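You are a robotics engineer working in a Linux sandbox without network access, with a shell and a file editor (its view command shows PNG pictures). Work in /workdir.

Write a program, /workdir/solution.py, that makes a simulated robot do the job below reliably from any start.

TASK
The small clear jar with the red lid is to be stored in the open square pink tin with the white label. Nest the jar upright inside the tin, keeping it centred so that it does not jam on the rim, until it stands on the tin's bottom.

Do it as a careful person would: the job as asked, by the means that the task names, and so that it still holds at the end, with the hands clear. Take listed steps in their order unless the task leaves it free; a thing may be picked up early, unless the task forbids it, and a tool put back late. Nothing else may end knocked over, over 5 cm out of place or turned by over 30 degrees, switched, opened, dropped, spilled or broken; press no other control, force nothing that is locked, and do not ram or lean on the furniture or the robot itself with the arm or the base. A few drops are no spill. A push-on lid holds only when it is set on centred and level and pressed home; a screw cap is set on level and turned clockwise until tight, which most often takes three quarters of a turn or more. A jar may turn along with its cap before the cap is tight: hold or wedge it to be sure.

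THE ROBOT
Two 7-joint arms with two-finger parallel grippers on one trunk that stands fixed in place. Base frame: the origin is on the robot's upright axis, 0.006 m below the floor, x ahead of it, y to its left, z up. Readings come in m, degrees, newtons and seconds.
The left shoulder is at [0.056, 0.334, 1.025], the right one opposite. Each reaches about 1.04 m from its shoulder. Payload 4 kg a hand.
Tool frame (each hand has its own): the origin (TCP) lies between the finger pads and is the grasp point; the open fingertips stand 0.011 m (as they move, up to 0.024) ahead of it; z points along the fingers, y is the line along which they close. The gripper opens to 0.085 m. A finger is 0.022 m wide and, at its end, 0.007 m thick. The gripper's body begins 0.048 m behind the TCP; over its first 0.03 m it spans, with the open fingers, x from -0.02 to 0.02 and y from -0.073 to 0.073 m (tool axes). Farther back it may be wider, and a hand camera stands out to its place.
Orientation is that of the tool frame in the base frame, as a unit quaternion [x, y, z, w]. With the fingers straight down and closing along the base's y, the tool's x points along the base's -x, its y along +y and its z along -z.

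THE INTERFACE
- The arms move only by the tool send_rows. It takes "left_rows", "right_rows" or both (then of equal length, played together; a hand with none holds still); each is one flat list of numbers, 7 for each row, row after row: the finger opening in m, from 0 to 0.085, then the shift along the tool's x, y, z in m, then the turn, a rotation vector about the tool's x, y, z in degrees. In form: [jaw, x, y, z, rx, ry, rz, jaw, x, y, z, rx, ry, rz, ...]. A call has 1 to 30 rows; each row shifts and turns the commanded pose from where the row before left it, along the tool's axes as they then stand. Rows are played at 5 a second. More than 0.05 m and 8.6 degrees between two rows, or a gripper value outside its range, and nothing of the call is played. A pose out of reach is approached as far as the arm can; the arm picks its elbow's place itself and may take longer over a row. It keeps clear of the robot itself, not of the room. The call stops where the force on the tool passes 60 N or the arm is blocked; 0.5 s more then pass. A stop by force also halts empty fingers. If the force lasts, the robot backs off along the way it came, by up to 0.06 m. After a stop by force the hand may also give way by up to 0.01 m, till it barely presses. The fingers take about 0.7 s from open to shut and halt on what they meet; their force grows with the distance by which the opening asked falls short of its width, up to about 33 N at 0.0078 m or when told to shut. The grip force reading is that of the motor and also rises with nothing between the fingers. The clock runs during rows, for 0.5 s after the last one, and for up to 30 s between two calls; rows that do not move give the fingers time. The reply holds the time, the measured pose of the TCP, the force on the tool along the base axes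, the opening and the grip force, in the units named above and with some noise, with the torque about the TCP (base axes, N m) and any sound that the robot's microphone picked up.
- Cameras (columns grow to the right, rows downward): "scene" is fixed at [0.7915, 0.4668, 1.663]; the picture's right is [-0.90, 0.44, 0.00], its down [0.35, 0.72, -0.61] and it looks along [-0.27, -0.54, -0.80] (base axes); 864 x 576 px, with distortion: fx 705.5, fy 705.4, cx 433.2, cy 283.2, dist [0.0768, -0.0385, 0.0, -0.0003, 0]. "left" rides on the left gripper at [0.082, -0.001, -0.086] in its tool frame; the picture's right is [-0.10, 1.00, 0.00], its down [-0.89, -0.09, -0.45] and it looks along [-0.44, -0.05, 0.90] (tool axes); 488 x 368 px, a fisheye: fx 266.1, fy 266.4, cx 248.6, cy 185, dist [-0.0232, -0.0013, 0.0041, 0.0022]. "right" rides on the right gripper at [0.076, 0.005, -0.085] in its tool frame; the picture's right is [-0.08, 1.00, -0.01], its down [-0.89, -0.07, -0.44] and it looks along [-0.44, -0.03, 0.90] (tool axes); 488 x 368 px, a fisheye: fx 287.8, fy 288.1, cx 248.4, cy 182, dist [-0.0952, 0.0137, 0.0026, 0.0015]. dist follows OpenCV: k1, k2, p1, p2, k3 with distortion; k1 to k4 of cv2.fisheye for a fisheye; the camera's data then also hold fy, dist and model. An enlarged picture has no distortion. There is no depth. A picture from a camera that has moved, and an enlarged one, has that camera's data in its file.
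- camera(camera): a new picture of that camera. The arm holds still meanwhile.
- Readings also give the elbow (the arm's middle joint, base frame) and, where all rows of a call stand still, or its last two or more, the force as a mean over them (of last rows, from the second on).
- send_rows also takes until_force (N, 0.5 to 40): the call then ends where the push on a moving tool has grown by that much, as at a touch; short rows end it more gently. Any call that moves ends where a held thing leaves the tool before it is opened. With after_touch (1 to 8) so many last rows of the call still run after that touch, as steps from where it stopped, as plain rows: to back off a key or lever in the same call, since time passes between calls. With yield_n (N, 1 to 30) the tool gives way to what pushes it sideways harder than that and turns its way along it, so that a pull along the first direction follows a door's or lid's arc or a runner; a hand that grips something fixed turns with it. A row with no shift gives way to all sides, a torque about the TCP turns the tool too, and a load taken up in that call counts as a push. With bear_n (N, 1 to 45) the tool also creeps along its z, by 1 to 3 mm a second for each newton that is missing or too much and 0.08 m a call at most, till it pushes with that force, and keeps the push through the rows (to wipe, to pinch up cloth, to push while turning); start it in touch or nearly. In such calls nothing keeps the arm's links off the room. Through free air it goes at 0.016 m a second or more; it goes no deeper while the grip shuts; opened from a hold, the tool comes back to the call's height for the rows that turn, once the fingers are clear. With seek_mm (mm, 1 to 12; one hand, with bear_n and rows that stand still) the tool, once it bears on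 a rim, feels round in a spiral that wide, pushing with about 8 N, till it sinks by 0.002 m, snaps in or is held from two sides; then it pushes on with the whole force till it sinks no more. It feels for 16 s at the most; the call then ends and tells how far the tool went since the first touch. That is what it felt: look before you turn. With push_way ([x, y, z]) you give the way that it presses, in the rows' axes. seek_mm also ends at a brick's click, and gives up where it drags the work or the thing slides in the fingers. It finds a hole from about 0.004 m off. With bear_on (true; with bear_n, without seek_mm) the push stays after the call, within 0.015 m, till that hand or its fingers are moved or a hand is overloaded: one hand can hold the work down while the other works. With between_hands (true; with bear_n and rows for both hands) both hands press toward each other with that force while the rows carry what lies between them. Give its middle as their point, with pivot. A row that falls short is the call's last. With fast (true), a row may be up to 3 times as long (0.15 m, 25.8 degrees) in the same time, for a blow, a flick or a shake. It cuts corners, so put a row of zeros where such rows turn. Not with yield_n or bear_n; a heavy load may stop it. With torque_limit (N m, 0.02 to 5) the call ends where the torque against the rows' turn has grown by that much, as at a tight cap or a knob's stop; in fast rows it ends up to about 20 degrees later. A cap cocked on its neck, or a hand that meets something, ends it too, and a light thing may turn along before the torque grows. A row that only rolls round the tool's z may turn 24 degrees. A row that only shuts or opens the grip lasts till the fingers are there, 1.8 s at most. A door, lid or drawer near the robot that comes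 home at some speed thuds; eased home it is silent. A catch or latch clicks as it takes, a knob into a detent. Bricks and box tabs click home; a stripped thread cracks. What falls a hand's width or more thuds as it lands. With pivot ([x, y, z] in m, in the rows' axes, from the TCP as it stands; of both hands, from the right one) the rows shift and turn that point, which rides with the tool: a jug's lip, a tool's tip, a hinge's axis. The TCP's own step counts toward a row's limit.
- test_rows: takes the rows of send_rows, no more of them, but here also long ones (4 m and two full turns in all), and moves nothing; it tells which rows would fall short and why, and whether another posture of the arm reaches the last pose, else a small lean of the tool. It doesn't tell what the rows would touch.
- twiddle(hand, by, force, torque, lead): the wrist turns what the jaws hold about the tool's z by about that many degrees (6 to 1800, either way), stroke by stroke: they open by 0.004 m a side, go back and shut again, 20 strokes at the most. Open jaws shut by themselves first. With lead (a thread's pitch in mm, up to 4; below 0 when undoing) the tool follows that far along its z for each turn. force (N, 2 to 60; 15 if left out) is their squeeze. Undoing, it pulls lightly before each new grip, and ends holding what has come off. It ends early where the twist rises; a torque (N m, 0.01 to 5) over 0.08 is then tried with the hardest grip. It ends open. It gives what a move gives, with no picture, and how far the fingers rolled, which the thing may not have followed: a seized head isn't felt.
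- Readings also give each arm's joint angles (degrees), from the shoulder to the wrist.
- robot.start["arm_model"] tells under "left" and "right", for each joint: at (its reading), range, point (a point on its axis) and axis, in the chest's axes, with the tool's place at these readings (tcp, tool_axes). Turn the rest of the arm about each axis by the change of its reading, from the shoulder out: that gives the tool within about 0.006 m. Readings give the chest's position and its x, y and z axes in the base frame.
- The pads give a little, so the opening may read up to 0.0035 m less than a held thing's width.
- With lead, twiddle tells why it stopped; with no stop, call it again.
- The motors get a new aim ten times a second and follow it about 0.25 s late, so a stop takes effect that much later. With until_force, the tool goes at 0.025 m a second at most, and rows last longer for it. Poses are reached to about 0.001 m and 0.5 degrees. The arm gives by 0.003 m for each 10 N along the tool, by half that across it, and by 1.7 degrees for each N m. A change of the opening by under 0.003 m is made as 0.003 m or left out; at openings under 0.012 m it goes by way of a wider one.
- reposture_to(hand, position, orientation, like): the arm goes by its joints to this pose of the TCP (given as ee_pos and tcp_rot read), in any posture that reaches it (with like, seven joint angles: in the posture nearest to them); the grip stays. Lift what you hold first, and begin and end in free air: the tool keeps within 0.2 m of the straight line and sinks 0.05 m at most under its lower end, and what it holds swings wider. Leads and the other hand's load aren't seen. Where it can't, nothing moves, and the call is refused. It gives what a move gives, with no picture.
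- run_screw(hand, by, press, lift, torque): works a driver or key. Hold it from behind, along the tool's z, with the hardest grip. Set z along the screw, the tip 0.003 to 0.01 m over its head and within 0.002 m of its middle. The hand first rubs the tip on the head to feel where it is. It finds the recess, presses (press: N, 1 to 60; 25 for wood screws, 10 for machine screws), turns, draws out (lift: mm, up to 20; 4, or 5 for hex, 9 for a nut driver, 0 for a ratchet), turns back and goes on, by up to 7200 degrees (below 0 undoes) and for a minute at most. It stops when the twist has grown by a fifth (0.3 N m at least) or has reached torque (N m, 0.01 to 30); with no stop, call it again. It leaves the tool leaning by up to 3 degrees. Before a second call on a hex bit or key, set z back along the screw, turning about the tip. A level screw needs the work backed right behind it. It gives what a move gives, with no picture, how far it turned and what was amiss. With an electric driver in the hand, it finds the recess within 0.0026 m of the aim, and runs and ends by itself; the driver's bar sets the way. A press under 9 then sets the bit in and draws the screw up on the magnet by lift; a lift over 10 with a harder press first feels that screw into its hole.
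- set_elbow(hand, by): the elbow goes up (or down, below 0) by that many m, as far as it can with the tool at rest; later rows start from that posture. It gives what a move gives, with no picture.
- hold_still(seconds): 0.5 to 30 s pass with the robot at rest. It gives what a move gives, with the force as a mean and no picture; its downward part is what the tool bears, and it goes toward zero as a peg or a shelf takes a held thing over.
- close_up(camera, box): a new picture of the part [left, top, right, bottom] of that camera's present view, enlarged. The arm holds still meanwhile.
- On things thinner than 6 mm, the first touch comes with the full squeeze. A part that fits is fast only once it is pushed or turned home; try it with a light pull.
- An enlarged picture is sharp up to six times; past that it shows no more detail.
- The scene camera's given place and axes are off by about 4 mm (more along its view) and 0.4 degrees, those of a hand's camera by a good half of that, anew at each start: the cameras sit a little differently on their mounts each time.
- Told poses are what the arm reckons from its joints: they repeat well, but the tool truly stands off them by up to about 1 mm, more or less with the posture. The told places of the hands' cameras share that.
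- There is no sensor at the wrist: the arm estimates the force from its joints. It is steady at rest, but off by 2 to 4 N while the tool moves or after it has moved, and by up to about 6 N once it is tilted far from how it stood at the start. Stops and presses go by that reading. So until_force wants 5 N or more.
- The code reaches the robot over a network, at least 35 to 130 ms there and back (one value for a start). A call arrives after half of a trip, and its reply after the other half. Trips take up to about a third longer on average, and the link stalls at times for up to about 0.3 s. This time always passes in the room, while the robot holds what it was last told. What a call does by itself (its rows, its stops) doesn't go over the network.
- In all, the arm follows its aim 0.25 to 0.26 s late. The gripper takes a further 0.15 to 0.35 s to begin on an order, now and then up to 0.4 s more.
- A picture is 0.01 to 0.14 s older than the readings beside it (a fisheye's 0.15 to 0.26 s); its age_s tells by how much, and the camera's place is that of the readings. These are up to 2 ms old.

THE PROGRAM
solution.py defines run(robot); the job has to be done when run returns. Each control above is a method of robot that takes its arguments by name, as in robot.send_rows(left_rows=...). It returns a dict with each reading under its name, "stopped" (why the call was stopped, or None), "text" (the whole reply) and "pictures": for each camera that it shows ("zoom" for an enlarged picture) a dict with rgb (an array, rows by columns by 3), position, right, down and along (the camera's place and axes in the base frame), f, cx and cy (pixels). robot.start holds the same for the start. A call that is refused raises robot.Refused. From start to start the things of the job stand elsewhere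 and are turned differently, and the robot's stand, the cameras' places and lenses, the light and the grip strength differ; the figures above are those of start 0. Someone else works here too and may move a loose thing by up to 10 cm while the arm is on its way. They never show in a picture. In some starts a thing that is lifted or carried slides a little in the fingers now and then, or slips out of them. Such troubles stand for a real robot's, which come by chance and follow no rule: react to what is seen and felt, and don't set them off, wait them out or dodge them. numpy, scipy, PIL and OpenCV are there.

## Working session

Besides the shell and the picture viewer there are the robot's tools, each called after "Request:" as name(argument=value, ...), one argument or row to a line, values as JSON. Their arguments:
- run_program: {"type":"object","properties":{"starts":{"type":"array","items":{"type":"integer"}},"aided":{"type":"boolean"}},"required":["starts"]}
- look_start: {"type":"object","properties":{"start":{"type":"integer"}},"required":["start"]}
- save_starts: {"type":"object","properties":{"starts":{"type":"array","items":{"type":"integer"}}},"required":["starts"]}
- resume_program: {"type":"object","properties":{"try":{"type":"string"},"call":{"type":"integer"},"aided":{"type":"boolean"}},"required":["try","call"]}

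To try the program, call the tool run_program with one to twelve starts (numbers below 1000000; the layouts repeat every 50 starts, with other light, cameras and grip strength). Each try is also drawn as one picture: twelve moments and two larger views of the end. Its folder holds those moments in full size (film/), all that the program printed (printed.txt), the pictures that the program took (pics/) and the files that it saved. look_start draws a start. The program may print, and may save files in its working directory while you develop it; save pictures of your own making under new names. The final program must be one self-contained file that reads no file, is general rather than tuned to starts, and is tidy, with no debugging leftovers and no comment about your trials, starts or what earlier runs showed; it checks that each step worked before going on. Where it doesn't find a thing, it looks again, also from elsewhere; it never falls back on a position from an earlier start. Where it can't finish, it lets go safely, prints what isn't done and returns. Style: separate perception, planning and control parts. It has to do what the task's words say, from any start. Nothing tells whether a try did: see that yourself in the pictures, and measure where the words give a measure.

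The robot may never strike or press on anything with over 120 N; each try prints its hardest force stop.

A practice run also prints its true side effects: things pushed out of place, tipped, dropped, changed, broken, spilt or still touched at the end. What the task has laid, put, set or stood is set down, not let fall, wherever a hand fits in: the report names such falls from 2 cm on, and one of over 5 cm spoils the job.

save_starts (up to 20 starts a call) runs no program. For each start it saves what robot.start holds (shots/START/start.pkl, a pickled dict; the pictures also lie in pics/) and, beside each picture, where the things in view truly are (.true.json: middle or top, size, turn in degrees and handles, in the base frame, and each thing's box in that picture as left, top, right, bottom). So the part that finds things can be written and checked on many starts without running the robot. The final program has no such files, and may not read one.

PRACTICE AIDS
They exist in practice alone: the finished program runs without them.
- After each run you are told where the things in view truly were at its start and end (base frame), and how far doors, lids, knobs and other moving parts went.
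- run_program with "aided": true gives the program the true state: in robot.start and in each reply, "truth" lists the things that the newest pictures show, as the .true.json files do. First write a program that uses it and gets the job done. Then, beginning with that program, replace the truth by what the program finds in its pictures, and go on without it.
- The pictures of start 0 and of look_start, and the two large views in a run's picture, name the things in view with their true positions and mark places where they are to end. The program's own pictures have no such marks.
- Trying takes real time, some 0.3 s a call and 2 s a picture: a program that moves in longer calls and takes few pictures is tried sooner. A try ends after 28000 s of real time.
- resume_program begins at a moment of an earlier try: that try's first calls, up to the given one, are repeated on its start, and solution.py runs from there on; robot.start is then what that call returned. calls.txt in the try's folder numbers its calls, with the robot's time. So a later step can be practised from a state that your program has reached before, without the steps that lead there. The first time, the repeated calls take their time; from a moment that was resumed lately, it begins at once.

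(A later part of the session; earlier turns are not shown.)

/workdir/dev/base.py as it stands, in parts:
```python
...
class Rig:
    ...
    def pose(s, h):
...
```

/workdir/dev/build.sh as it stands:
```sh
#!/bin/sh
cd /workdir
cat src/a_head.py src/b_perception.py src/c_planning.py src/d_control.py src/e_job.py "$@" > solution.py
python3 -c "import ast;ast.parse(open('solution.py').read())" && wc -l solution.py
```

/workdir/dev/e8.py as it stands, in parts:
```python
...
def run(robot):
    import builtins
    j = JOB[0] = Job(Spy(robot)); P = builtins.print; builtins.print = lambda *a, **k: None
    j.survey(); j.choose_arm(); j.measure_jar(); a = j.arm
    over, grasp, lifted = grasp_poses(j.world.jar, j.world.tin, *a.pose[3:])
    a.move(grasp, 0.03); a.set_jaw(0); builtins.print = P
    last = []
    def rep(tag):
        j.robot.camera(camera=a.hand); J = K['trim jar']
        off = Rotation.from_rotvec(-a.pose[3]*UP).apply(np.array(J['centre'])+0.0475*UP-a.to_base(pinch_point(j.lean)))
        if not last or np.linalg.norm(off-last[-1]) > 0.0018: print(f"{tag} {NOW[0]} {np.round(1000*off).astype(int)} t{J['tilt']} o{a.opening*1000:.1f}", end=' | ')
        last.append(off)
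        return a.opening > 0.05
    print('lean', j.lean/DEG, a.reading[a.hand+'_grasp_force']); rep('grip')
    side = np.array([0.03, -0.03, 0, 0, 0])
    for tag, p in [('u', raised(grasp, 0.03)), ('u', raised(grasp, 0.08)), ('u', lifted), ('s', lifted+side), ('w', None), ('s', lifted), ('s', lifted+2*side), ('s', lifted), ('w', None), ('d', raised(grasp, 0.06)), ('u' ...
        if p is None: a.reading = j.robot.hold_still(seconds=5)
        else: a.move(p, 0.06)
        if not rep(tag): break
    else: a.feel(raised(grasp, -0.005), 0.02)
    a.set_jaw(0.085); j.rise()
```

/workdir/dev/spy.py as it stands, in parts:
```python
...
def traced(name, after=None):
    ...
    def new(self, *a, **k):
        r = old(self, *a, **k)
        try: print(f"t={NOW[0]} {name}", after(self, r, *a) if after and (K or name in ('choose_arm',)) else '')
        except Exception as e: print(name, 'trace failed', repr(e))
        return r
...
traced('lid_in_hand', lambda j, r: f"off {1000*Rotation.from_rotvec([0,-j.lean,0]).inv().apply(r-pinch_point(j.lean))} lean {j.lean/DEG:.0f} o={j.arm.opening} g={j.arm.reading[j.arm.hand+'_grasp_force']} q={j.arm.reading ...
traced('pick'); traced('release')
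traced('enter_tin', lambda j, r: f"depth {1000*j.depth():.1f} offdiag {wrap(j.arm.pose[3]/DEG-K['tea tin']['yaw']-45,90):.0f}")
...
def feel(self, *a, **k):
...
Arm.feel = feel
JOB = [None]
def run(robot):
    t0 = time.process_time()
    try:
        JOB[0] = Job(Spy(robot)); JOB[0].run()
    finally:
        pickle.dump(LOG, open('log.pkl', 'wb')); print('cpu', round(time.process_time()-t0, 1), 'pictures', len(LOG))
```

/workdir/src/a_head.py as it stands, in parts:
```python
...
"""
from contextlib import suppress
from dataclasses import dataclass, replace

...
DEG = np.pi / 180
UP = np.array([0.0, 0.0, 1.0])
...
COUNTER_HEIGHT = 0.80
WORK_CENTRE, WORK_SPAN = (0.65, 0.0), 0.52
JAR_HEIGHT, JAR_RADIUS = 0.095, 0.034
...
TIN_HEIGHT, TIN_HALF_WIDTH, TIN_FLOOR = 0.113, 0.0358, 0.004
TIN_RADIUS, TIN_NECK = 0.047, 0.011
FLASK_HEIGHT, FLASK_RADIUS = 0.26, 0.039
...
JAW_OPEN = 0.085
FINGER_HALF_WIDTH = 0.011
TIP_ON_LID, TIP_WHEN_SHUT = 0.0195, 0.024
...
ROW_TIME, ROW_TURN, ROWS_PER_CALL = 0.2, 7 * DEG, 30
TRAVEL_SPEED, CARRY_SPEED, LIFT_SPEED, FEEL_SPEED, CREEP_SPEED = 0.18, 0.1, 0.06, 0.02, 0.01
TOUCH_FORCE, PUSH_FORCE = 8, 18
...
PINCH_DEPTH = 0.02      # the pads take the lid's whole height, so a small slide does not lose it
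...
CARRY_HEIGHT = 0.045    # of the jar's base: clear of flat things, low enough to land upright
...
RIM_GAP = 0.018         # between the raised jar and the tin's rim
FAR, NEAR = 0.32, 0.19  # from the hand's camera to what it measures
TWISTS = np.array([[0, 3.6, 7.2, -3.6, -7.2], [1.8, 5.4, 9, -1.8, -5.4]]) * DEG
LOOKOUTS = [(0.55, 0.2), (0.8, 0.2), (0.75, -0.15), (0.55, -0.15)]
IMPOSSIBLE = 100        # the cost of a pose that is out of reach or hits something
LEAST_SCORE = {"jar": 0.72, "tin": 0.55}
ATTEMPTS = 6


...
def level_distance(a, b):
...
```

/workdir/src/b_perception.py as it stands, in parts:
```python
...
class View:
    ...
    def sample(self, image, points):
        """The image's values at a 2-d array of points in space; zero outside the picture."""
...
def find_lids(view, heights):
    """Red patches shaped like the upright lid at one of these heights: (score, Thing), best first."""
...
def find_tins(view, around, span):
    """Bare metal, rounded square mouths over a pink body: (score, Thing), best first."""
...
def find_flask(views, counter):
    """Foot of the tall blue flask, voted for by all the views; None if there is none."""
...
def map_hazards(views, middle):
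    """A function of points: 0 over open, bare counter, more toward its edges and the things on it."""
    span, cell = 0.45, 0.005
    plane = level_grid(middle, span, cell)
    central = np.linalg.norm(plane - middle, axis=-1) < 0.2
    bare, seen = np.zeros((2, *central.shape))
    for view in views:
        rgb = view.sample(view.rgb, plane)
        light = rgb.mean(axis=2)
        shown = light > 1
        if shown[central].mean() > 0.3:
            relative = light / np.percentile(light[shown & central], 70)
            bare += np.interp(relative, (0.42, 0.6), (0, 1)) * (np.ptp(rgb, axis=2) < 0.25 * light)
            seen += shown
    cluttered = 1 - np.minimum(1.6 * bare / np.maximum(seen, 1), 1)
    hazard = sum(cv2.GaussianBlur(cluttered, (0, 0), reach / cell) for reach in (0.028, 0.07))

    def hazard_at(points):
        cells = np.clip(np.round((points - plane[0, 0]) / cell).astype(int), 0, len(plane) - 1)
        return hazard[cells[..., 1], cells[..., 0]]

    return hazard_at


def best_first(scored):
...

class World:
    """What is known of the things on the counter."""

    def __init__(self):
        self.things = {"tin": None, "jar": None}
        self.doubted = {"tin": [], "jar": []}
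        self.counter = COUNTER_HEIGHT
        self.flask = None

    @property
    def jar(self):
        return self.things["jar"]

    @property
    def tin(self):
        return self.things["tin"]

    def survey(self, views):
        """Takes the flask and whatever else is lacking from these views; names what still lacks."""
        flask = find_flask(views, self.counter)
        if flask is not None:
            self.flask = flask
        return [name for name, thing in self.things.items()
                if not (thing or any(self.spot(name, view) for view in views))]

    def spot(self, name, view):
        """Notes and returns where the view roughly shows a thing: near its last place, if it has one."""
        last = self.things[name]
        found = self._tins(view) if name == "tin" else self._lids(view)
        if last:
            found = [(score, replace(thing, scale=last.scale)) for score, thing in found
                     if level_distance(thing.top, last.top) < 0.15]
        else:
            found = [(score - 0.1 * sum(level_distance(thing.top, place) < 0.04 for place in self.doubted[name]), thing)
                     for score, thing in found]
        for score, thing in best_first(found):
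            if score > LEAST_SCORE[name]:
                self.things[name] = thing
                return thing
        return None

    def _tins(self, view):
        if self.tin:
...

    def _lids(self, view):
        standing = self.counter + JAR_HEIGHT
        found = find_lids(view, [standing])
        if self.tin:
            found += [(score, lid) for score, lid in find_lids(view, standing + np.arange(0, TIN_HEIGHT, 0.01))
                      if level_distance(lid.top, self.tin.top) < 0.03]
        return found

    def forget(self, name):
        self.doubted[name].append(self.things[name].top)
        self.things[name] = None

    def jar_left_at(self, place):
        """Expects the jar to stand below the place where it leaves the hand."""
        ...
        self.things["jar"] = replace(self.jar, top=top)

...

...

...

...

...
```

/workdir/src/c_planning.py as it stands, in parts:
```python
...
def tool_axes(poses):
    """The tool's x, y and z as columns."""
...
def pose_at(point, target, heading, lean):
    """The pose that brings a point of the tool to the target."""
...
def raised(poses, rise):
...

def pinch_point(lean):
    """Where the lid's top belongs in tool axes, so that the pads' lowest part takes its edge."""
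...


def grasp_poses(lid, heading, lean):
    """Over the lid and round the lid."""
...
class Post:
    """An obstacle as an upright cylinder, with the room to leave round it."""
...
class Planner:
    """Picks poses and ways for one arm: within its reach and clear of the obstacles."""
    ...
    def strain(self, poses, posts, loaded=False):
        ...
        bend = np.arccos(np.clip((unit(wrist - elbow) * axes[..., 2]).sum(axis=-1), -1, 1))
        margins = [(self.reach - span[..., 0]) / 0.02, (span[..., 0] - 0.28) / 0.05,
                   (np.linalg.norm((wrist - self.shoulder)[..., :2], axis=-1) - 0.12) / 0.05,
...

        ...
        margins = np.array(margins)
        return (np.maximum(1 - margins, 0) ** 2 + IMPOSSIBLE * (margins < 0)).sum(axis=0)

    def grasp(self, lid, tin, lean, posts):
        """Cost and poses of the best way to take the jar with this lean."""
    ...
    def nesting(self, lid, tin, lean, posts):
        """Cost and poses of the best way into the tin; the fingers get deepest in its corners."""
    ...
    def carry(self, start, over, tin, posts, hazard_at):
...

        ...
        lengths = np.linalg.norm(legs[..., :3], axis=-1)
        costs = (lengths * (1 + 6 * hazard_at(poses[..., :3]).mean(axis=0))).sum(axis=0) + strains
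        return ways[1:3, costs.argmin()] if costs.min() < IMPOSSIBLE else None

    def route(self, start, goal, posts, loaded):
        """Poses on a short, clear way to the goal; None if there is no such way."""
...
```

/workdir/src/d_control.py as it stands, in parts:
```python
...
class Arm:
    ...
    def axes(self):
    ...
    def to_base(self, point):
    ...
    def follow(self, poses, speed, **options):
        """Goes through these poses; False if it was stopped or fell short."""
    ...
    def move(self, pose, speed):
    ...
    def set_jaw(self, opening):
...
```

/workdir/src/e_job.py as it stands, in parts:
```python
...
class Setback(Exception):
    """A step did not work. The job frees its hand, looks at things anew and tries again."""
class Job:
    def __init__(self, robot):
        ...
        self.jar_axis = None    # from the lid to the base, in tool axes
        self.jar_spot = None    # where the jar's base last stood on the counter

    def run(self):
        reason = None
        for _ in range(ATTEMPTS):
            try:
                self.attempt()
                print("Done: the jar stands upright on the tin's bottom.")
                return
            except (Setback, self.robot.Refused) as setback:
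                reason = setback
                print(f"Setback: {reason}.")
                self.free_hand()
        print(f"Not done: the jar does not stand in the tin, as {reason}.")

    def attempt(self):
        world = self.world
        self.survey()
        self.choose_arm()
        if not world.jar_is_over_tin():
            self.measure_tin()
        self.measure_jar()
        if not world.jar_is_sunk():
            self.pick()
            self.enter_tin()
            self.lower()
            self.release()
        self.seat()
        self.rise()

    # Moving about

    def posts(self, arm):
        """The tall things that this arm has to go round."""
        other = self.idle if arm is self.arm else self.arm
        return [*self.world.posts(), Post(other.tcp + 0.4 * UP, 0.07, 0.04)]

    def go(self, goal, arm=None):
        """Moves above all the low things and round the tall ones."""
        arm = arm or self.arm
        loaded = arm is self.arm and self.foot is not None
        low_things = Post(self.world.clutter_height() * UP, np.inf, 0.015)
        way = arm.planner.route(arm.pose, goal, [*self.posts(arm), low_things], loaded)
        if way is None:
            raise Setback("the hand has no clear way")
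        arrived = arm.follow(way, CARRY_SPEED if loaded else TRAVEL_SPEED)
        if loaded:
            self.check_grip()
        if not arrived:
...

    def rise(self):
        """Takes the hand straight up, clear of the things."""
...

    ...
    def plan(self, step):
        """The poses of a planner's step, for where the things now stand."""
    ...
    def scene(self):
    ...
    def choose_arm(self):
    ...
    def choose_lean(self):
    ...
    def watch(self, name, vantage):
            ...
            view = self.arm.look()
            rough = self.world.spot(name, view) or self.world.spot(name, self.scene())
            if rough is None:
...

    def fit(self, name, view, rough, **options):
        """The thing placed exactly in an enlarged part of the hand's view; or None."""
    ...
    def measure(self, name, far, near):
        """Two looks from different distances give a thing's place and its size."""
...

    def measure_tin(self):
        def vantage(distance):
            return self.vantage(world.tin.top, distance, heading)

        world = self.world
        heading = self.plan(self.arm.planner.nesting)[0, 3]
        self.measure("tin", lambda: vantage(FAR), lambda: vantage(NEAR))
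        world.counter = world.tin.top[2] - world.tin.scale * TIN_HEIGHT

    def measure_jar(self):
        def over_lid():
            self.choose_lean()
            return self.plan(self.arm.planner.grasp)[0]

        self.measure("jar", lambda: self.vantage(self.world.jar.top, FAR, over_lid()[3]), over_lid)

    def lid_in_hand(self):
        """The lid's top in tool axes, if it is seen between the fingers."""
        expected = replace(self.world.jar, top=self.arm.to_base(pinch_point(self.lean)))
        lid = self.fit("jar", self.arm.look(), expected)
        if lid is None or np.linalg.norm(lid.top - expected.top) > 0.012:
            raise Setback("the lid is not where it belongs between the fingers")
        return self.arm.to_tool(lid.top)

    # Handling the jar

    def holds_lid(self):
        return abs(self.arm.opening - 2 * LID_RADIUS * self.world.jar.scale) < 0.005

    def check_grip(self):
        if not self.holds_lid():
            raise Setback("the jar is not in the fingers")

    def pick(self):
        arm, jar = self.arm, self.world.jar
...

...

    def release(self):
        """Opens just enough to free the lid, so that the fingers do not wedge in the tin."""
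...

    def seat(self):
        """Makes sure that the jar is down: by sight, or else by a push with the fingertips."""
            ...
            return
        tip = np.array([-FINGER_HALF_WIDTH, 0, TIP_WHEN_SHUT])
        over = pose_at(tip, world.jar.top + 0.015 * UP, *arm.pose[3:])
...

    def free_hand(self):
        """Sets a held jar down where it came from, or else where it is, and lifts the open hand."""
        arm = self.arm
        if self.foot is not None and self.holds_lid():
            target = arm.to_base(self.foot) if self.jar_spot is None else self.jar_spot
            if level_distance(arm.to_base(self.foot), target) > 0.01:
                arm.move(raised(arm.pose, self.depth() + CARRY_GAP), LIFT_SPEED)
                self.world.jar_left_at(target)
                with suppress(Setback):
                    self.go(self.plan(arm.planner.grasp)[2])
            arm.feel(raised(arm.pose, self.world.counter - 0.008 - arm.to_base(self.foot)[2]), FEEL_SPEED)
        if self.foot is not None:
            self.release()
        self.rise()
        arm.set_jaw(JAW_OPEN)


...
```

View /tmp/o.png

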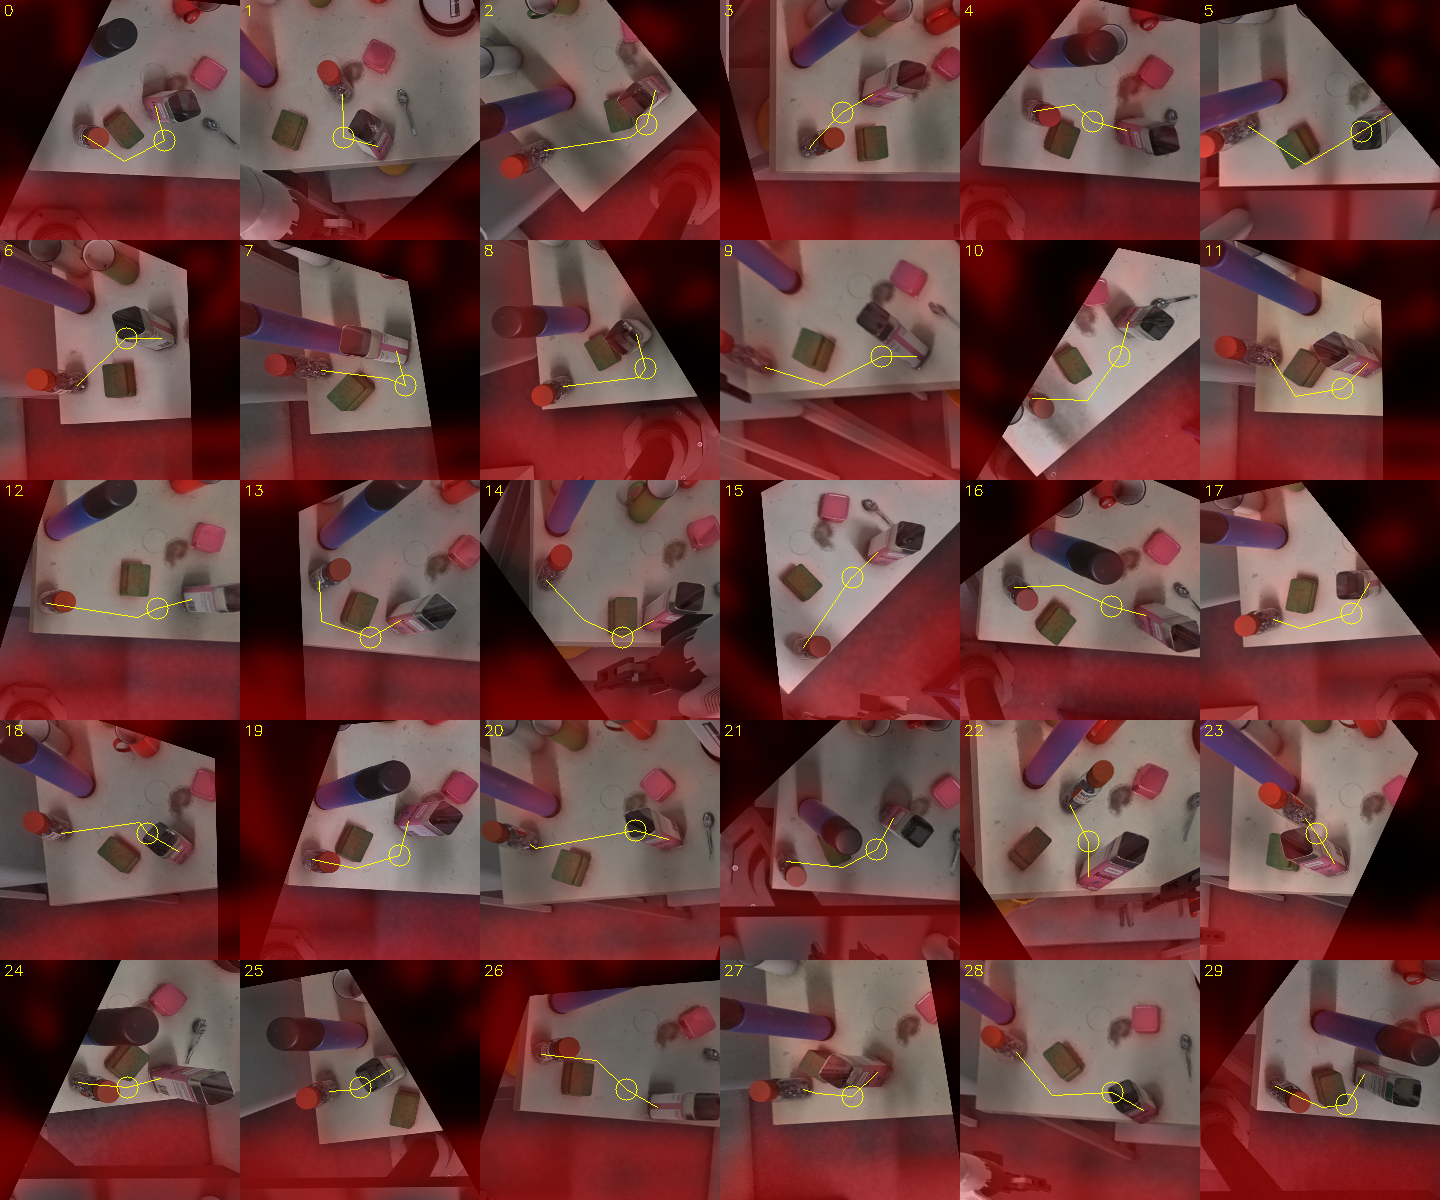

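```bash
cd /workdir && python3 - <<'E'
s=open('src/b_perception.py').read()
a=s.index("    cluttered = 1 -"); b=s.index("    def hazard_at")
s=s[:a]+'''    cluttered = np.interp(bare / np.maximum(seen, 1), (0.35, 0.7), (1, 0))
    # What is too wide to be a thing on the counter lies beyond its edge.
    beyond = cv2.morphologyEx(cv2.GaussianBlur(cluttered, (0, 0), 3), cv2.MORPH_OPEN,
                              cv2.getStructuringElement(cv2.MORPH_ELLIPSE, (27, 27)))
    hazard = cv2.GaussianBlur(cluttered, (0, 0), 0.028 / cell) + 5 * cv2.GaussianBlur(beyond, (0, 0), 0.07 / cell)

'''+s[b:]
a=s.index("class World:")
s=s[:a]+'''class World:
    """What is known of the things on the counter."""

    def __init__(self):
        self.things = {"tin": None, "jar": None}
        self.doubted = {"tin": [], "jar": []}
        self.counter = COUNTER_HEIGHT
        self.flask = None
        self.views = []

    @property
    def jar(self):
        return self.things["jar"]

    @property
    def tin(self):
        return self.things["tin"]

    def survey(self, views):
        """Takes the things' rough places from these views, and names those still unknown."""
        self.views = []
        self.add_views(views)
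        return [name for name in self.things if not (any(self.spot(name, view) for view in views) or self.things[name])]

    def add_views(self, views):
        self.views += views
        flask = find_flask(self.views, self.counter)
        if flask is not None:
            self.flask = flask

    def spot(self, name, view):
        """Notes and returns where the view roughly shows a thing; None if it does not show it."""
        thing = self.seen(name, view)
        if thing:
            self.things[name] = thing
        return thing

    def seen(self, name, view):
        """The likeliest such thing in the view: near its last place if it has one."""
        last = self.things[name]
        found = self._tins(view) if name == "tin" else self._lids(view)
        if last:
            found = [(score, replace(thing, scale=last.scale)) for score, thing in found
                     if level_distance(thing.top, last.top) < 0.15]
        else:
            found = [(score - 0.1 * sum(level_distance(thing.top, place) < 0.04 for place in self.doubted[name]), thing)
                     for score, thing in found]
        return next((thing for score, thing in best_first(found) if score > LEAST_SCORE[name]), None)

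    def _tins(self, view):
        if self.tin:
            return find_tins(view, self.tin.top, 0.2)
        return find_tins(view, (*WORK_CENTRE, self.counter + TIN_HEIGHT), WORK_SPAN)

    def _lids(self, view):
        standing = self.counter + JAR_HEIGHT
        found = find_lids(view, standing + np.array([0, 0.03]))
        if self.tin:
            found += [(score, lid) for score, lid in find_lids(view, standing + np.arange(0, TIN_HEIGHT, 0.01))
                      if level_distance(lid.top, self.tin.top) < 0.03]
        return found

    def forget(self, name):
        self.doubted[name].append(self.things[name].top)
        self.things[name] = None

    def jar_left_at(self, place):
        """Expects the jar to stand below the place where it leaves the hand."""
        top = np.array([*place[:2], self.counter + self.jar.scale * JAR_HEIGHT])
        self.things["jar"] = replace(self.jar, top=top)

    def jar_is_over_tin(self):
        return level_distance(self.jar.top, self.tin.top) < 0.03

    def jar_is_sunk(self):
        """Inside the tin, too deep to be taken by the lid."""
        return self.jar_is_over_tin() and self.jar.top[2] < self.tin.top[2] + PINCH_DEPTH + 0.02

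    def nested_height(self):
        return self.counter + TIN_FLOOR + self.jar.scale * JAR_HEIGHT

    def clutter_height(self):
        """A height that only the flask rises above."""
        return max([self.counter + TIN_HEIGHT, *(thing.top[2] for thing in self.things.values() if thing)])

    def posts(self):
        return [] if self.flask is None else [Post(self.flask + FLASK_HEIGHT * UP, FLASK_RADIUS, 0.05)]

    def hazards(self):
        return map_hazards(self.views, np.array([*(self.jar.top + self.tin.top)[:2] / 2, self.counter]))

'''
open('src/b_perception.py','w').write(s)

s=open('src/c_planning.py').read()
s=s.replace(".sum(axis=0) + strains\n        return ways[1:3, costs.argmin()] if costs.min() < IMPOSSIBLE else None",""".sum(axis=0)
        best = np.argmin(costs + 0.5 * strains ** 2)
        return ways[1:3, best] if strains[best] < IMPOSSIBLE else None""")
s=s.replace("(self.reach - span[..., 0]) / 0.02","(self.reach - span[..., 0]) / 0.035")
open('src/c_planning.py','w').write(s)

s=open('src/e_job.py').read()
s=s.replace('''        self.jar_spot = None    # where the jar's base last stood on the counter
''','''        self.way_back = []      # poses that take the held jar from over the tin to beside it
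''')
a=s.index("    def run(self):"); b=s.index("    # Moving about")
s=s[:a]+'''    def run(self):
        patience = PATIENCE
        while True:
            try:
                self.attempt()
                print("Done: the jar stands upright on the tin's bottom.")
                return
            except (Setback, self.robot.Refused) as setback:
                print(f"Setback: {setback}.")
                patience -= 1 if self.foot is not None else 3
                self.free_hand()
                if patience <= 0:
                    print(f"Not done: the jar does not stand in the tin, as {setback}.")
                    return

    def attempt(self):
        world = self.world
        self.survey()
        self.choose_arm()
        if not world.jar_is_over_tin():
            self.measure_tin()
        self.measure_jar()
        if not world.jar_is_sunk():
            self.grasp()
            if not world.jar_is_over_tin():
                self.carry()
            self.enter_tin()
            self.lower()
            self.release()
        self.seat()
        self.rise()

'''+s[b:]
a=s.index("    def go(self"); b=s.index("    def rise(")
s=s[:a]+'''    def go(self, goal, arm=None):
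        """Moves an empty hand above all the low things and round the tall ones."""
        arm = arm or self.arm
        low_things = Post(self.world.clutter_height() * UP, np.inf, 0.015)
        way = arm.planner.route(arm.pose, goal, [*self.posts(arm), low_things])
        if way is None:
            raise Setback("the hand has no clear way")
        if not arm.follow(way, TRAVEL_SPEED):
            raise Setback("the hand was held up on its way")

'''+s[b:]
s=s.replace('''            rough = self.world.spot(name, view) or''','''            self.world.add_views([view])
            rough = self.world.spot(name, view) or''')
a=s.index("    def measure_tin("); b=s.index("    def lid_in_hand(")
s=s[:a]+'''    def measure_tin(self):
        def vantage(distance):
            poses = self.arm.planner.nesting(world.jar, world.tin, self.lean, self.posts(self.arm))[1]
            return self.vantage(world.tin.top, distance, poses[0, 3])

        world = self.world
        self.measure("tin", lambda: vantage(FAR), lambda: vantage(NEAR))
        world.counter = world.tin.top[2] - world.tin.scale * TIN_HEIGHT

    def measure_jar(self):
        """Ends with the hand over the lid, ready to take it."""
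        def far():
            self.choose_lean()
            poses = self.arm.planner.grasp(world.jar, world.tin, self.lean, self.posts(self.arm))[1]
            return self.vantage(world.jar.top, FAR, poses[0, 3])

        def near():
            if world.jar_is_sunk():
                return self.vantage(world.tin.top, NEAR, self.arm.pose[3])
            self.choose_lean()
            return self.plan(self.arm.planner.grasp)[0]

        world = self.world
        self.measure("jar", far, near)

    def check_tin(self, view):
        """Makes sure that the view does not show the tin at another place."""
        tin = self.world.seen("tin", view)
        if tin and level_distance(tin.top, self.world.tin.top) > 0.035:
            self.world.things["tin"] = tin
            raise Setback("the tin has been moved")

'''+s[b:]
s=s.replace("np.linalg.norm(lid.top - expected.top) > 0.012","np.linalg.norm(lid.top - expected.top) > 0.013")
a=s.index("    def pick(self"); b=s.index("    def release(")
s=s[:a]+'''    def take_along(self, poses, speed):
        arrived = self.arm.follow(poses, speed)
        self.check_grip()
        if not arrived:
            raise Setback("the hand was held up with the jar")

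    def grasp(self):
        arm, jar = self.arm, self.world.jar
        grasp = grasp_poses(jar, *arm.pose[3:])[1]
        if not (arm.move(raised(grasp, PINCH_DEPTH + 0.005), LIFT_SPEED) and arm.feel(grasp, FEEL_SPEED)):
            raise Setback("the fingers did not get round the lid")
        lid = arm.to_base(self.lid_in_hand())
        arm.move(arm.pose + [*lid - arm.to_base(pinch_point(self.lean)), 0, 0], FEEL_SPEED)
        arm.set_jaw(0.0)
        self.jar_axis = -jar.scale * JAR_HEIGHT * UP @ arm.axes
        self.foot = pinch_point(self.lean) + self.jar_axis
        self.way_back = []
        self.check_grip()

    def carry(self):
        """Takes the jar low over the counter to beside the tin, then up and over its mouth."""
        arm, world = self.arm, self.world
        over = self.plan(arm.planner.nesting)[0]
        lifted = raised(arm.pose, max(world.counter + CARRY_HEIGHT - arm.to_base(self.foot)[2], 0.01))
        way = arm.planner.carry(lifted, over, world.tin, self.posts(arm), world.hazards())
        if way is None:
            raise Setback("the jar has no clear way to the tin")
        self.check_tin(self.scene())
        self.take_along([lifted], LIFT_SPEED)
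        self.take_along(way, CARRY_SPEED)
        self.check_tin(self.scene())
        self.foot = self.lid_in_hand() + self.jar_axis
        over = pose_at(self.foot, world.tin.top + RIM_GAP * UP, *over[3:])
        beside = raised(arm.pose, over[2] - arm.pose[2])
        self.take_along([beside], CARRY_SPEED)
        self.way_back = [over, beside]
        self.take_along([over], CARRY_SPEED)
        self.check_tin(self.scene())

    def depth(self):
        """How far the held jar's base is below the tin's rim."""
        return self.world.tin.top[2] - self.arm.to_base(self.foot)[2]

    def enter_tin(self):
        """Gets the jar's base through the mouth, where it passes only at certain turns."""
        arm = self.arm
        self.foot = self.lid_in_hand() + self.jar_axis
        sag = arm.to_base(self.foot) - arm.pose[:3] - tool_axes(arm.pose) @ self.foot
        mouth, heading = self.world.tin.top - sag, arm.pose[3]
        depth = max(-0.006, self.depth() - 0.004)
        for twist in TWISTS:
            for turned in (arm.pose[3], heading + twist):
                self.take_along([pose_at(self.foot, mouth - depth * UP, turned, self.lean)], FEEL_SPEED)
            arm.feel(raised(arm.pose, -TIN_NECK - 0.012), CREEP_SPEED)
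            self.check_grip()
            if self.depth() > TIN_NECK:
                return
            depth = self.depth() - 0.004
        raise Setback("the jar catches on the tin's rim")

    def lower(self):
        """Lowers the jar until the fingers meet the tin's corners."""
        def fingers_at(height):
            return raised(arm.pose, self.world.tin.top[2] + height - arm.to_base(fingertip(TIP_ON_LID))[2])

        arm = self.arm
        went_down = any(arm.feel(fingers_at(0.004), FEEL_SPEED, force) or not self.holds_lid()
                        for force in (TOUCH_FORCE, TOUCH_FORCE, PUSH_FORCE))
        self.check_grip()
        if not went_down:
            raise Setback("the jar sticks on its way down")
        met_nothing = arm.feel(fingers_at(-0.018), CREEP_SPEED)
        self.check_grip()
        if met_nothing:
            raise Setback("the fingers did not meet the tin")

'''+s[b:]
s=s.replace("tip = np.array([-FINGER_HALF_WIDTH, 0, TIP_WHEN_SHUT])","tip = fingertip(TIP_WHEN_SHUT)")
s=s.replace('''        if not world.jar_is_sunk():
            raise Setback("the jar is not down in the tin")
''','''        rim = self.fit("tin", world.views[-1], replace(world.tin, top=np.array([*world.jar.top[:2], world.tin.top[2]])))
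        if not (world.jar_is_sunk() and rim):
            raise Setback("the jar is not down in the tin")
''')
a=s.index("    def free_hand("); b=s.index("def run(robot)")
s=s[:a]+'''    def free_hand(self):
        """Sets a held jar down, away from the tin's mouth if it came from there, and lifts the open hand."""
        arm = self.arm
        if self.foot is not None:
            if self.holds_lid():
                arm.follow(self.way_back, LIFT_SPEED)
            if self.holds_lid():
                arm.feel(raised(arm.pose, self.world.counter - 0.008 - arm.to_base(self.foot)[2]), FEEL_SPEED)
            self.release()
        self.rise()
        arm.set_jaw(JAW_OPEN)


'''+s[b:]
open('src/e_job.py','w').write(s)

s=open('src/c_planning.py').read()
s=s.replace("def route(self, start, goal, posts, loaded):","def route(self, start, goal, posts):")
a=s.index("    def route(")
s=s[:a]+s[a:].replace(", loaded)",")")
s=s.replace("def pinch_point(",'''def fingertip(ahead):
    """The lowest edge of the leaning fingers, in tool axes."""
    return np.array([-FINGER_HALF_WIDTH, 0, ahead])


def pinch_point(''')
open('src/c_planning.py','w').write(s)
s=open('src/a_head.py').read()
s=s.replace("from contextlib import suppress\n","")
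s=s.replace("TWISTS = np.array([[0, 3.6, 7.2, -3.6, -7.2], [1.8, 5.4, 9, -1.8, -5.4]]) * DEG","TWISTS = np.array([0, 3.6, -3.6, -7.2, 7.2, 9, 5.4, 1.8, -1.8, -5.4]) * DEG")
s=s.replace("ATTEMPTS = 6\n","PATIENCE = 20           # a setback with the jar in hand uses up 1 of this, any other 3\n")
s=s.replace("= 0.18, 0.1, 0.06, 0.02, 0.01","= 0.18, 0.15, 0.06, 0.02, 0.01")
open('src/a_head.py','w').write(s)

s=open('dev/spy.py').read()
s=s.replace("K = {};","""import builtins
TRACE = open('trace.txt', 'w'); OUT = []
def print(*a, **k):
    builtins.print(*a, **k, file=TRACE, flush=True)
    line = ' '.join(map(str, a))
    if line.startswith(('Done', 'Not done')) or '**' in line: OUT.append(line.strip()[:70])
    if line.startswith('Setback'):
        j = JOB[0]; OUT.append(f"{NOW[0]:.0f}s {STEP[-1] if STEP else ''}:{line[9:45]}" + (f" h={1000*(j.arm.to_base(j.foot)[2]-j.world.counter):.0f} r={1000*level_distance(j.arm.to_base(j.foot), j.world.tin.top):.0f}" if j.foot is not None else '')); STEP.clear()
STEP = []
K = {};""")
s=s.replace("        r = old(self, *a, **k)\n","        STEP.append(name); r = old(self, *a, **k); STEP.pop()\n")
s=s.replace("traced('pick'); traced('release')","traced('grasp'); traced('carry'); traced('release')")
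s=s.replace("JOB = [None]\n","""JOB = [None]
_carry = Planner.carry
def carry(self, start, over, tin, posts, hz):
    way = _carry(self, start, over, tin, posts, hz); w = JOB[0].world
    c = (w.jar.top+w.tin.top)/2; st = np.arange(-.36, .36, .003); plane = np.stack(np.broadcast_arrays(c[0]-st[:, None], c[1]-st, w.counter), axis=-1)
    im = w.views[0].sample(w.views[0].rgb, plane)[..., ::-1]*0.7; im[..., 2] += 50*hz(plane); im = im.clip(0, 255).astype(np.uint8).copy()
    px = lambda p: (int((c[1]-p[1]+.36)/.003), int((c[0]-p[0]+.36)/.003))
    if way is not None: cv2.polylines(im, [np.array([px(p) for p in (start, *way, over)])], False, (0, 255, 255), 1); cv2.circle(im, px(way[-1]), 11, (0, 255, 255))
    cv2.imwrite(f'map{int(NOW[0]):04d}.png', im); return way
Planner.carry = carry
""")
s=s.replace("print('cpu', round(time.process_time()-t0, 1), 'pictures', len(LOG))","builtins.print(' | '.join(OUT))")
open('dev/spy.py','w').write(s)
E
dev/build.sh dev/spy.py
```

```text
1168 solution.py
```

Request:
run_program(
  starts=[3,4,5,6,13,14,18,29],
  aided=true,
)

```text
start 3: the program ran to its end; ended at 154 s after 141 calls; force stops 0; side effects: none; picture: runs/016_start3/film.png
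truly, at the start (base frame, m): trim jar middle [0.692, 0.193, 0.85], turned -54.0 degrees; tea tin middle [0.852, 0.003, 0.859], turned -101.0 degrees; sponge middle [0.697, 0.021, 0.819]
truly, at the end (base frame, m): trim jar middle [0.853, 0.003, 0.854], turned -75.0 degrees; tea tin middle [0.853, 0.003, 0.859], turned -102.0 degrees; sponge middle [0.697, 0.021, 0.819]; flask cup middle [0.965, 0.213, 1.035], turned 36.0 degrees; lid middle [0.936, -0.221, 0.812], turned 52.0 degrees; vacuum flask middle [0.965, 0.213, 0.929], turned 36.0 degrees; enamel mug middle [1.075, 0.009, 0.843], turned 10.0 degrees; teaspoon middle [0.702, -0.329, 0.81], turned 18.0 degrees; enamel mug middle [1.061, -0.173, 0.843], turned 105.0 degrees; enamel mug middle [1.099, 0.162, 0.843], turned 9.0 degrees
42s carry:the jar is not in the fingers. h=44 r=126 | 77s carry:the jar is not in the fingers. h=44 r=199 | Done: the jar stands upright on the tin's bottom.

start 4: the program ran to its end; ended at 82 s after 69 calls; force stops 0; side effects: none; picture: runs/016_start4/film.png
truly, at the start (base frame, m): trim jar middle [0.782, 0.067, 0.845], turned 145.0 degrees; tea tin middle [0.722, -0.214, 0.854], turned -167.0 degrees; sponge middle [0.701, -0.009, 0.813]
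truly, at the end (base frame, m): trim jar middle [0.72, -0.218, 0.849], turned 75.0 degrees; tea tin middle [0.721, -0.218, 0.854], turned -167.0 degrees; sponge middle [0.701, -0.009, 0.813]; teaspoon middle [0.714, -0.335, 0.804], turned -5.0 degrees; lid middle [0.892, -0.289, 0.806], turned -35.0 degrees; flask cup middle [0.945, 0.051, 1.029], turned 33.0 degrees; enamel mug middle [0.976, -0.092, 0.837], turned 109.0 degrees; vacuum flask middle [0.945, 0.051, 0.924], turned 33.0 degrees; enamel mug middle [1.062, -0.253, 0.837], turned 150.0 degrees
truly, parts that move: kettle lid turns from 0 (shut) to 82 (open) degrees: -0 at the start, -0 to -0 on the way, -0 at the end; lunch box lid turns from 0 (shut) to 105 (open) degrees: -0 at the start, -0 to -0 on the way, -0 at the end
Done: the jar stands upright on the tin's bottom.

start 5: the program ran to its end; ended at 145 s after 134 calls; force stops 0; side effects: none; picture: runs/016_start5/film.png
truly, at the start (base frame, m): trim jar middle [0.4, 0.223, 0.849], turned 122.0 degrees; tea tin middle [0.438, -0.202, 0.858], turned 95.0 degrees; flask cup middle [0.506, 0.147, 1.034], turned -14.0 degrees; vacuum flask middle [0.506, 0.147, 0.928], turned -14.0 degrees; sponge middle [0.351, 0.061, 0.818]; lid middle [0.552, -0.19, 0.811], turned -55.0 degrees
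truly, at the end (base frame, m): trim jar middle [0.437, -0.201, 0.853], turned 157.0 degrees; tea tin middle [0.437, -0.201, 0.858], turned 94.0 degrees; teaspoon middle [0.368, -0.348, 0.809], turned -26.0 degrees; lid middle [0.552, -0.19, 0.811], turned -55.0 degrees; kettle lid middle [0.679, -0.417, 1.016], turned to -0.0 degrees (shut 0.0, open 82.0); enamel mug middle [0.702, -0.196, 0.842], turned 141.0 degrees; sponge middle [0.351, 0.061, 0.818]; kettle middle [0.689, -0.443, 0.916], turned -69.0 degrees; kettle switch middle [0.607, -0.5, 0.84], turned to 0.0 degrees (shut 0.0, open 14.0); kettle base middle [0.677, -0.413, 0.813], turned -69.0 degrees; lunch box lid middle [0.447, -0.609, 0.869], turned to -0.0 degrees (shut 0.0, open 105.0); flask cup middle [0.506, 0.147, 1.034], turned -14.0 degrees; vacuum flask middle [0.506, 0.147, 0.928], turned -14.0 degrees; enamel mug middle [0.778, -0.037, 0.842], turned 8.0 degrees
truly, parts that move: kettle lid turns from 0 (shut) to 82 (open) degrees: -0 at the start, -0 to -0 on the way, -0 at the end; kettle switch turns from 0 (shut) to 14 (open) degrees: 0 at the start, 0 to 0 on the way, 0 at the end; lunch box lid turns from 0 (shut) to 105 (open) degrees: -0 at the start, -0 to -0 on the way, -0 at the end
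39s carry:the jar is not in the fingers. h=45 r=425 | 76s carry:the jar is not in the fingers. h=45 r=430 | Done: the jar stands upright on the tin's bottom.

start 6: the program ran to its end; ended at 157 s after 153 calls; force stops 0; side effects: none; picture: runs/016_start6/film.png
truly, at the start (base frame, m): trim jar middle [0.732, 0.268, 0.851], turned -97.0 degrees; tea tin middle [0.871, 0.015, 0.86], turned -163.0 degrees
truly, at the end (base frame, m): trim jar middle [0.874, 0.105, 0.855], turned -138.0 degrees; tea tin middle [0.874, 0.105, 0.86], turned -164.0 degrees; sponge middle [0.738, 0.129, 0.819]; flask cup middle [0.974, 0.253, 1.035], turned -3.0 degrees; vacuum flask middle [0.974, 0.253, 0.93], turned -3.0 degrees; enamel mug middle [1.066, 0.14, 0.843], turned 84.0 degrees; enamel mug middle [1.101, 0.263, 0.843], turned -27.0 degrees; lid middle [0.946, -0.15, 0.812], turned -19.0 degrees; enamel mug middle [1.18, 0.031, 0.843], turned 74.0 degrees
** t=23.4 tea tin moved [ 3. 49.  0.] since t=21.2 | ** t=24.4 tea tin moved [ 1. 39.  0.] since t=23.4 | 52s carry:the jar is not in the fingers. h=44 r=106 | 88s carry:the jar is not in the fingers. h=45 r=108 | Done: the jar stands upright on the tin's bottom.

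start 13: the program ran to its end; ended at 100 s after 88 calls; force stops 0; side effects: none; picture: runs/016_start13/film.png
truly, at the start (base frame, m): trim jar middle [0.837, 0.178, 0.854], turned 168.0 degrees; tea tin middle [0.721, -0.06, 0.863], turned -129.0 degrees
truly, at the end (base frame, m): trim jar middle [0.72, -0.059, 0.858], turned -175.0 degrees; tea tin middle [0.72, -0.059, 0.863], turned -130.0 degrees; sponge middle [0.743, 0.074, 0.822]; teaspoon middle [0.694, -0.344, 0.813], turned -50.0 degrees; lid middle [0.918, -0.245, 0.815], turned 50.0 degrees; flask cup middle [0.964, 0.15, 1.038], turned -65.0 degrees; vacuum flask middle [0.964, 0.15, 0.933], turned -65.0 degrees
36s lid_in_hand:the lid is not where it belongs betw | Done: the jar stands upright on the tin's bottom.

start 14: the program ran to its end; ended at 78 s after 70 calls; force stops 0; side effects: none; picture: runs/016_start14/film.png
truly, at the start (base frame, m): trim jar middle [0.794, 0.258, 0.849], turned 81.0 degrees; tea tin middle [0.674, -0.061, 0.858], turned -98.0 degrees
truly, at the end (base frame, m): trim jar middle [0.675, -0.062, 0.853], turned 38.0 degrees; tea tin middle [0.675, -0.062, 0.858], turned -98.0 degrees; sponge middle [0.678, 0.044, 0.818]; teaspoon middle [0.724, -0.283, 0.809], turned 34.0 degrees; lid middle [0.93, -0.204, 0.811], turned 21.0 degrees; enamel mug middle [1.004, -0.006, 0.842], turned 82.0 degrees; flask cup middle [0.959, 0.228, 1.034], turned -10.0 degrees; vacuum flask middle [0.959, 0.228, 0.928], turned -10.0 degrees
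Done: the jar stands upright on the tin's bottom.

start 18: the program ran to its end; ended at 84 s after 69 calls; force stops 0; side effects: none; picture: runs/016_start18/film.png
truly, at the start (base frame, m): trim jar middle [0.864, 0.249, 0.85], turned -90.0 degrees; tea tin middle [0.812, -0.096, 0.859], turned -42.0 degrees
truly, at the end (base frame, m): trim jar middle [0.812, -0.098, 0.854], turned -87.0 degrees; tea tin middle [0.812, -0.098, 0.859], turned -42.0 degrees; sponge middle [0.791, 0.07, 0.818]; teaspoon middle [0.806, -0.297, 0.809], turned -40.0 degrees; lid middle [0.998, -0.18, 0.811], turned -20.0 degrees; flask cup middle [1.0, 0.187, 1.034], turned 30.0 degrees; vacuum flask middle [1.0, 0.187, 0.929], turned 30.0 degrees; enamel mug middle [1.114, 0.013, 0.842], turned 125.0 degrees
Done: the jar stands upright on the tin's bottom.

start 29: the program ran to its end; ended at 84 s after 71 calls; force stops 0; side effects: none; picture: runs/016_start29/film.png
truly, at the start (base frame, m): trim jar middle [0.574, 0.132, 0.849], turned 80.0 degrees; tea tin middle [0.608, -0.135, 0.858], turned 81.0 degrees; flask cup middle [0.766, -0.009, 1.034], turned 52.0 degrees; sponge middle [0.575, -0.015, 0.818]; teaspoon middle [0.567, -0.411, 0.809], turned 30.0 degrees
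truly, at the end (base frame, m): trim jar middle [0.606, -0.134, 0.853], turned 56.0 degrees; tea tin middle [0.606, -0.134, 0.858], turned 83.0 degrees; sponge middle [0.575, -0.015, 0.818]; flask cup middle [0.766, -0.009, 1.034], turned 52.0 degrees; vacuum flask middle [0.766, -0.009, 0.928], turned 52.0 degrees; teaspoon middle [0.567, -0.411, 0.809], turned 30.0 degrees; lid middle [0.767, -0.343, 0.811], turned 14.0 degrees; enamel mug middle [0.927, -0.253, 0.842], turned 137.0 degrees
Done: the jar stands upright on the tin's bottom.
```

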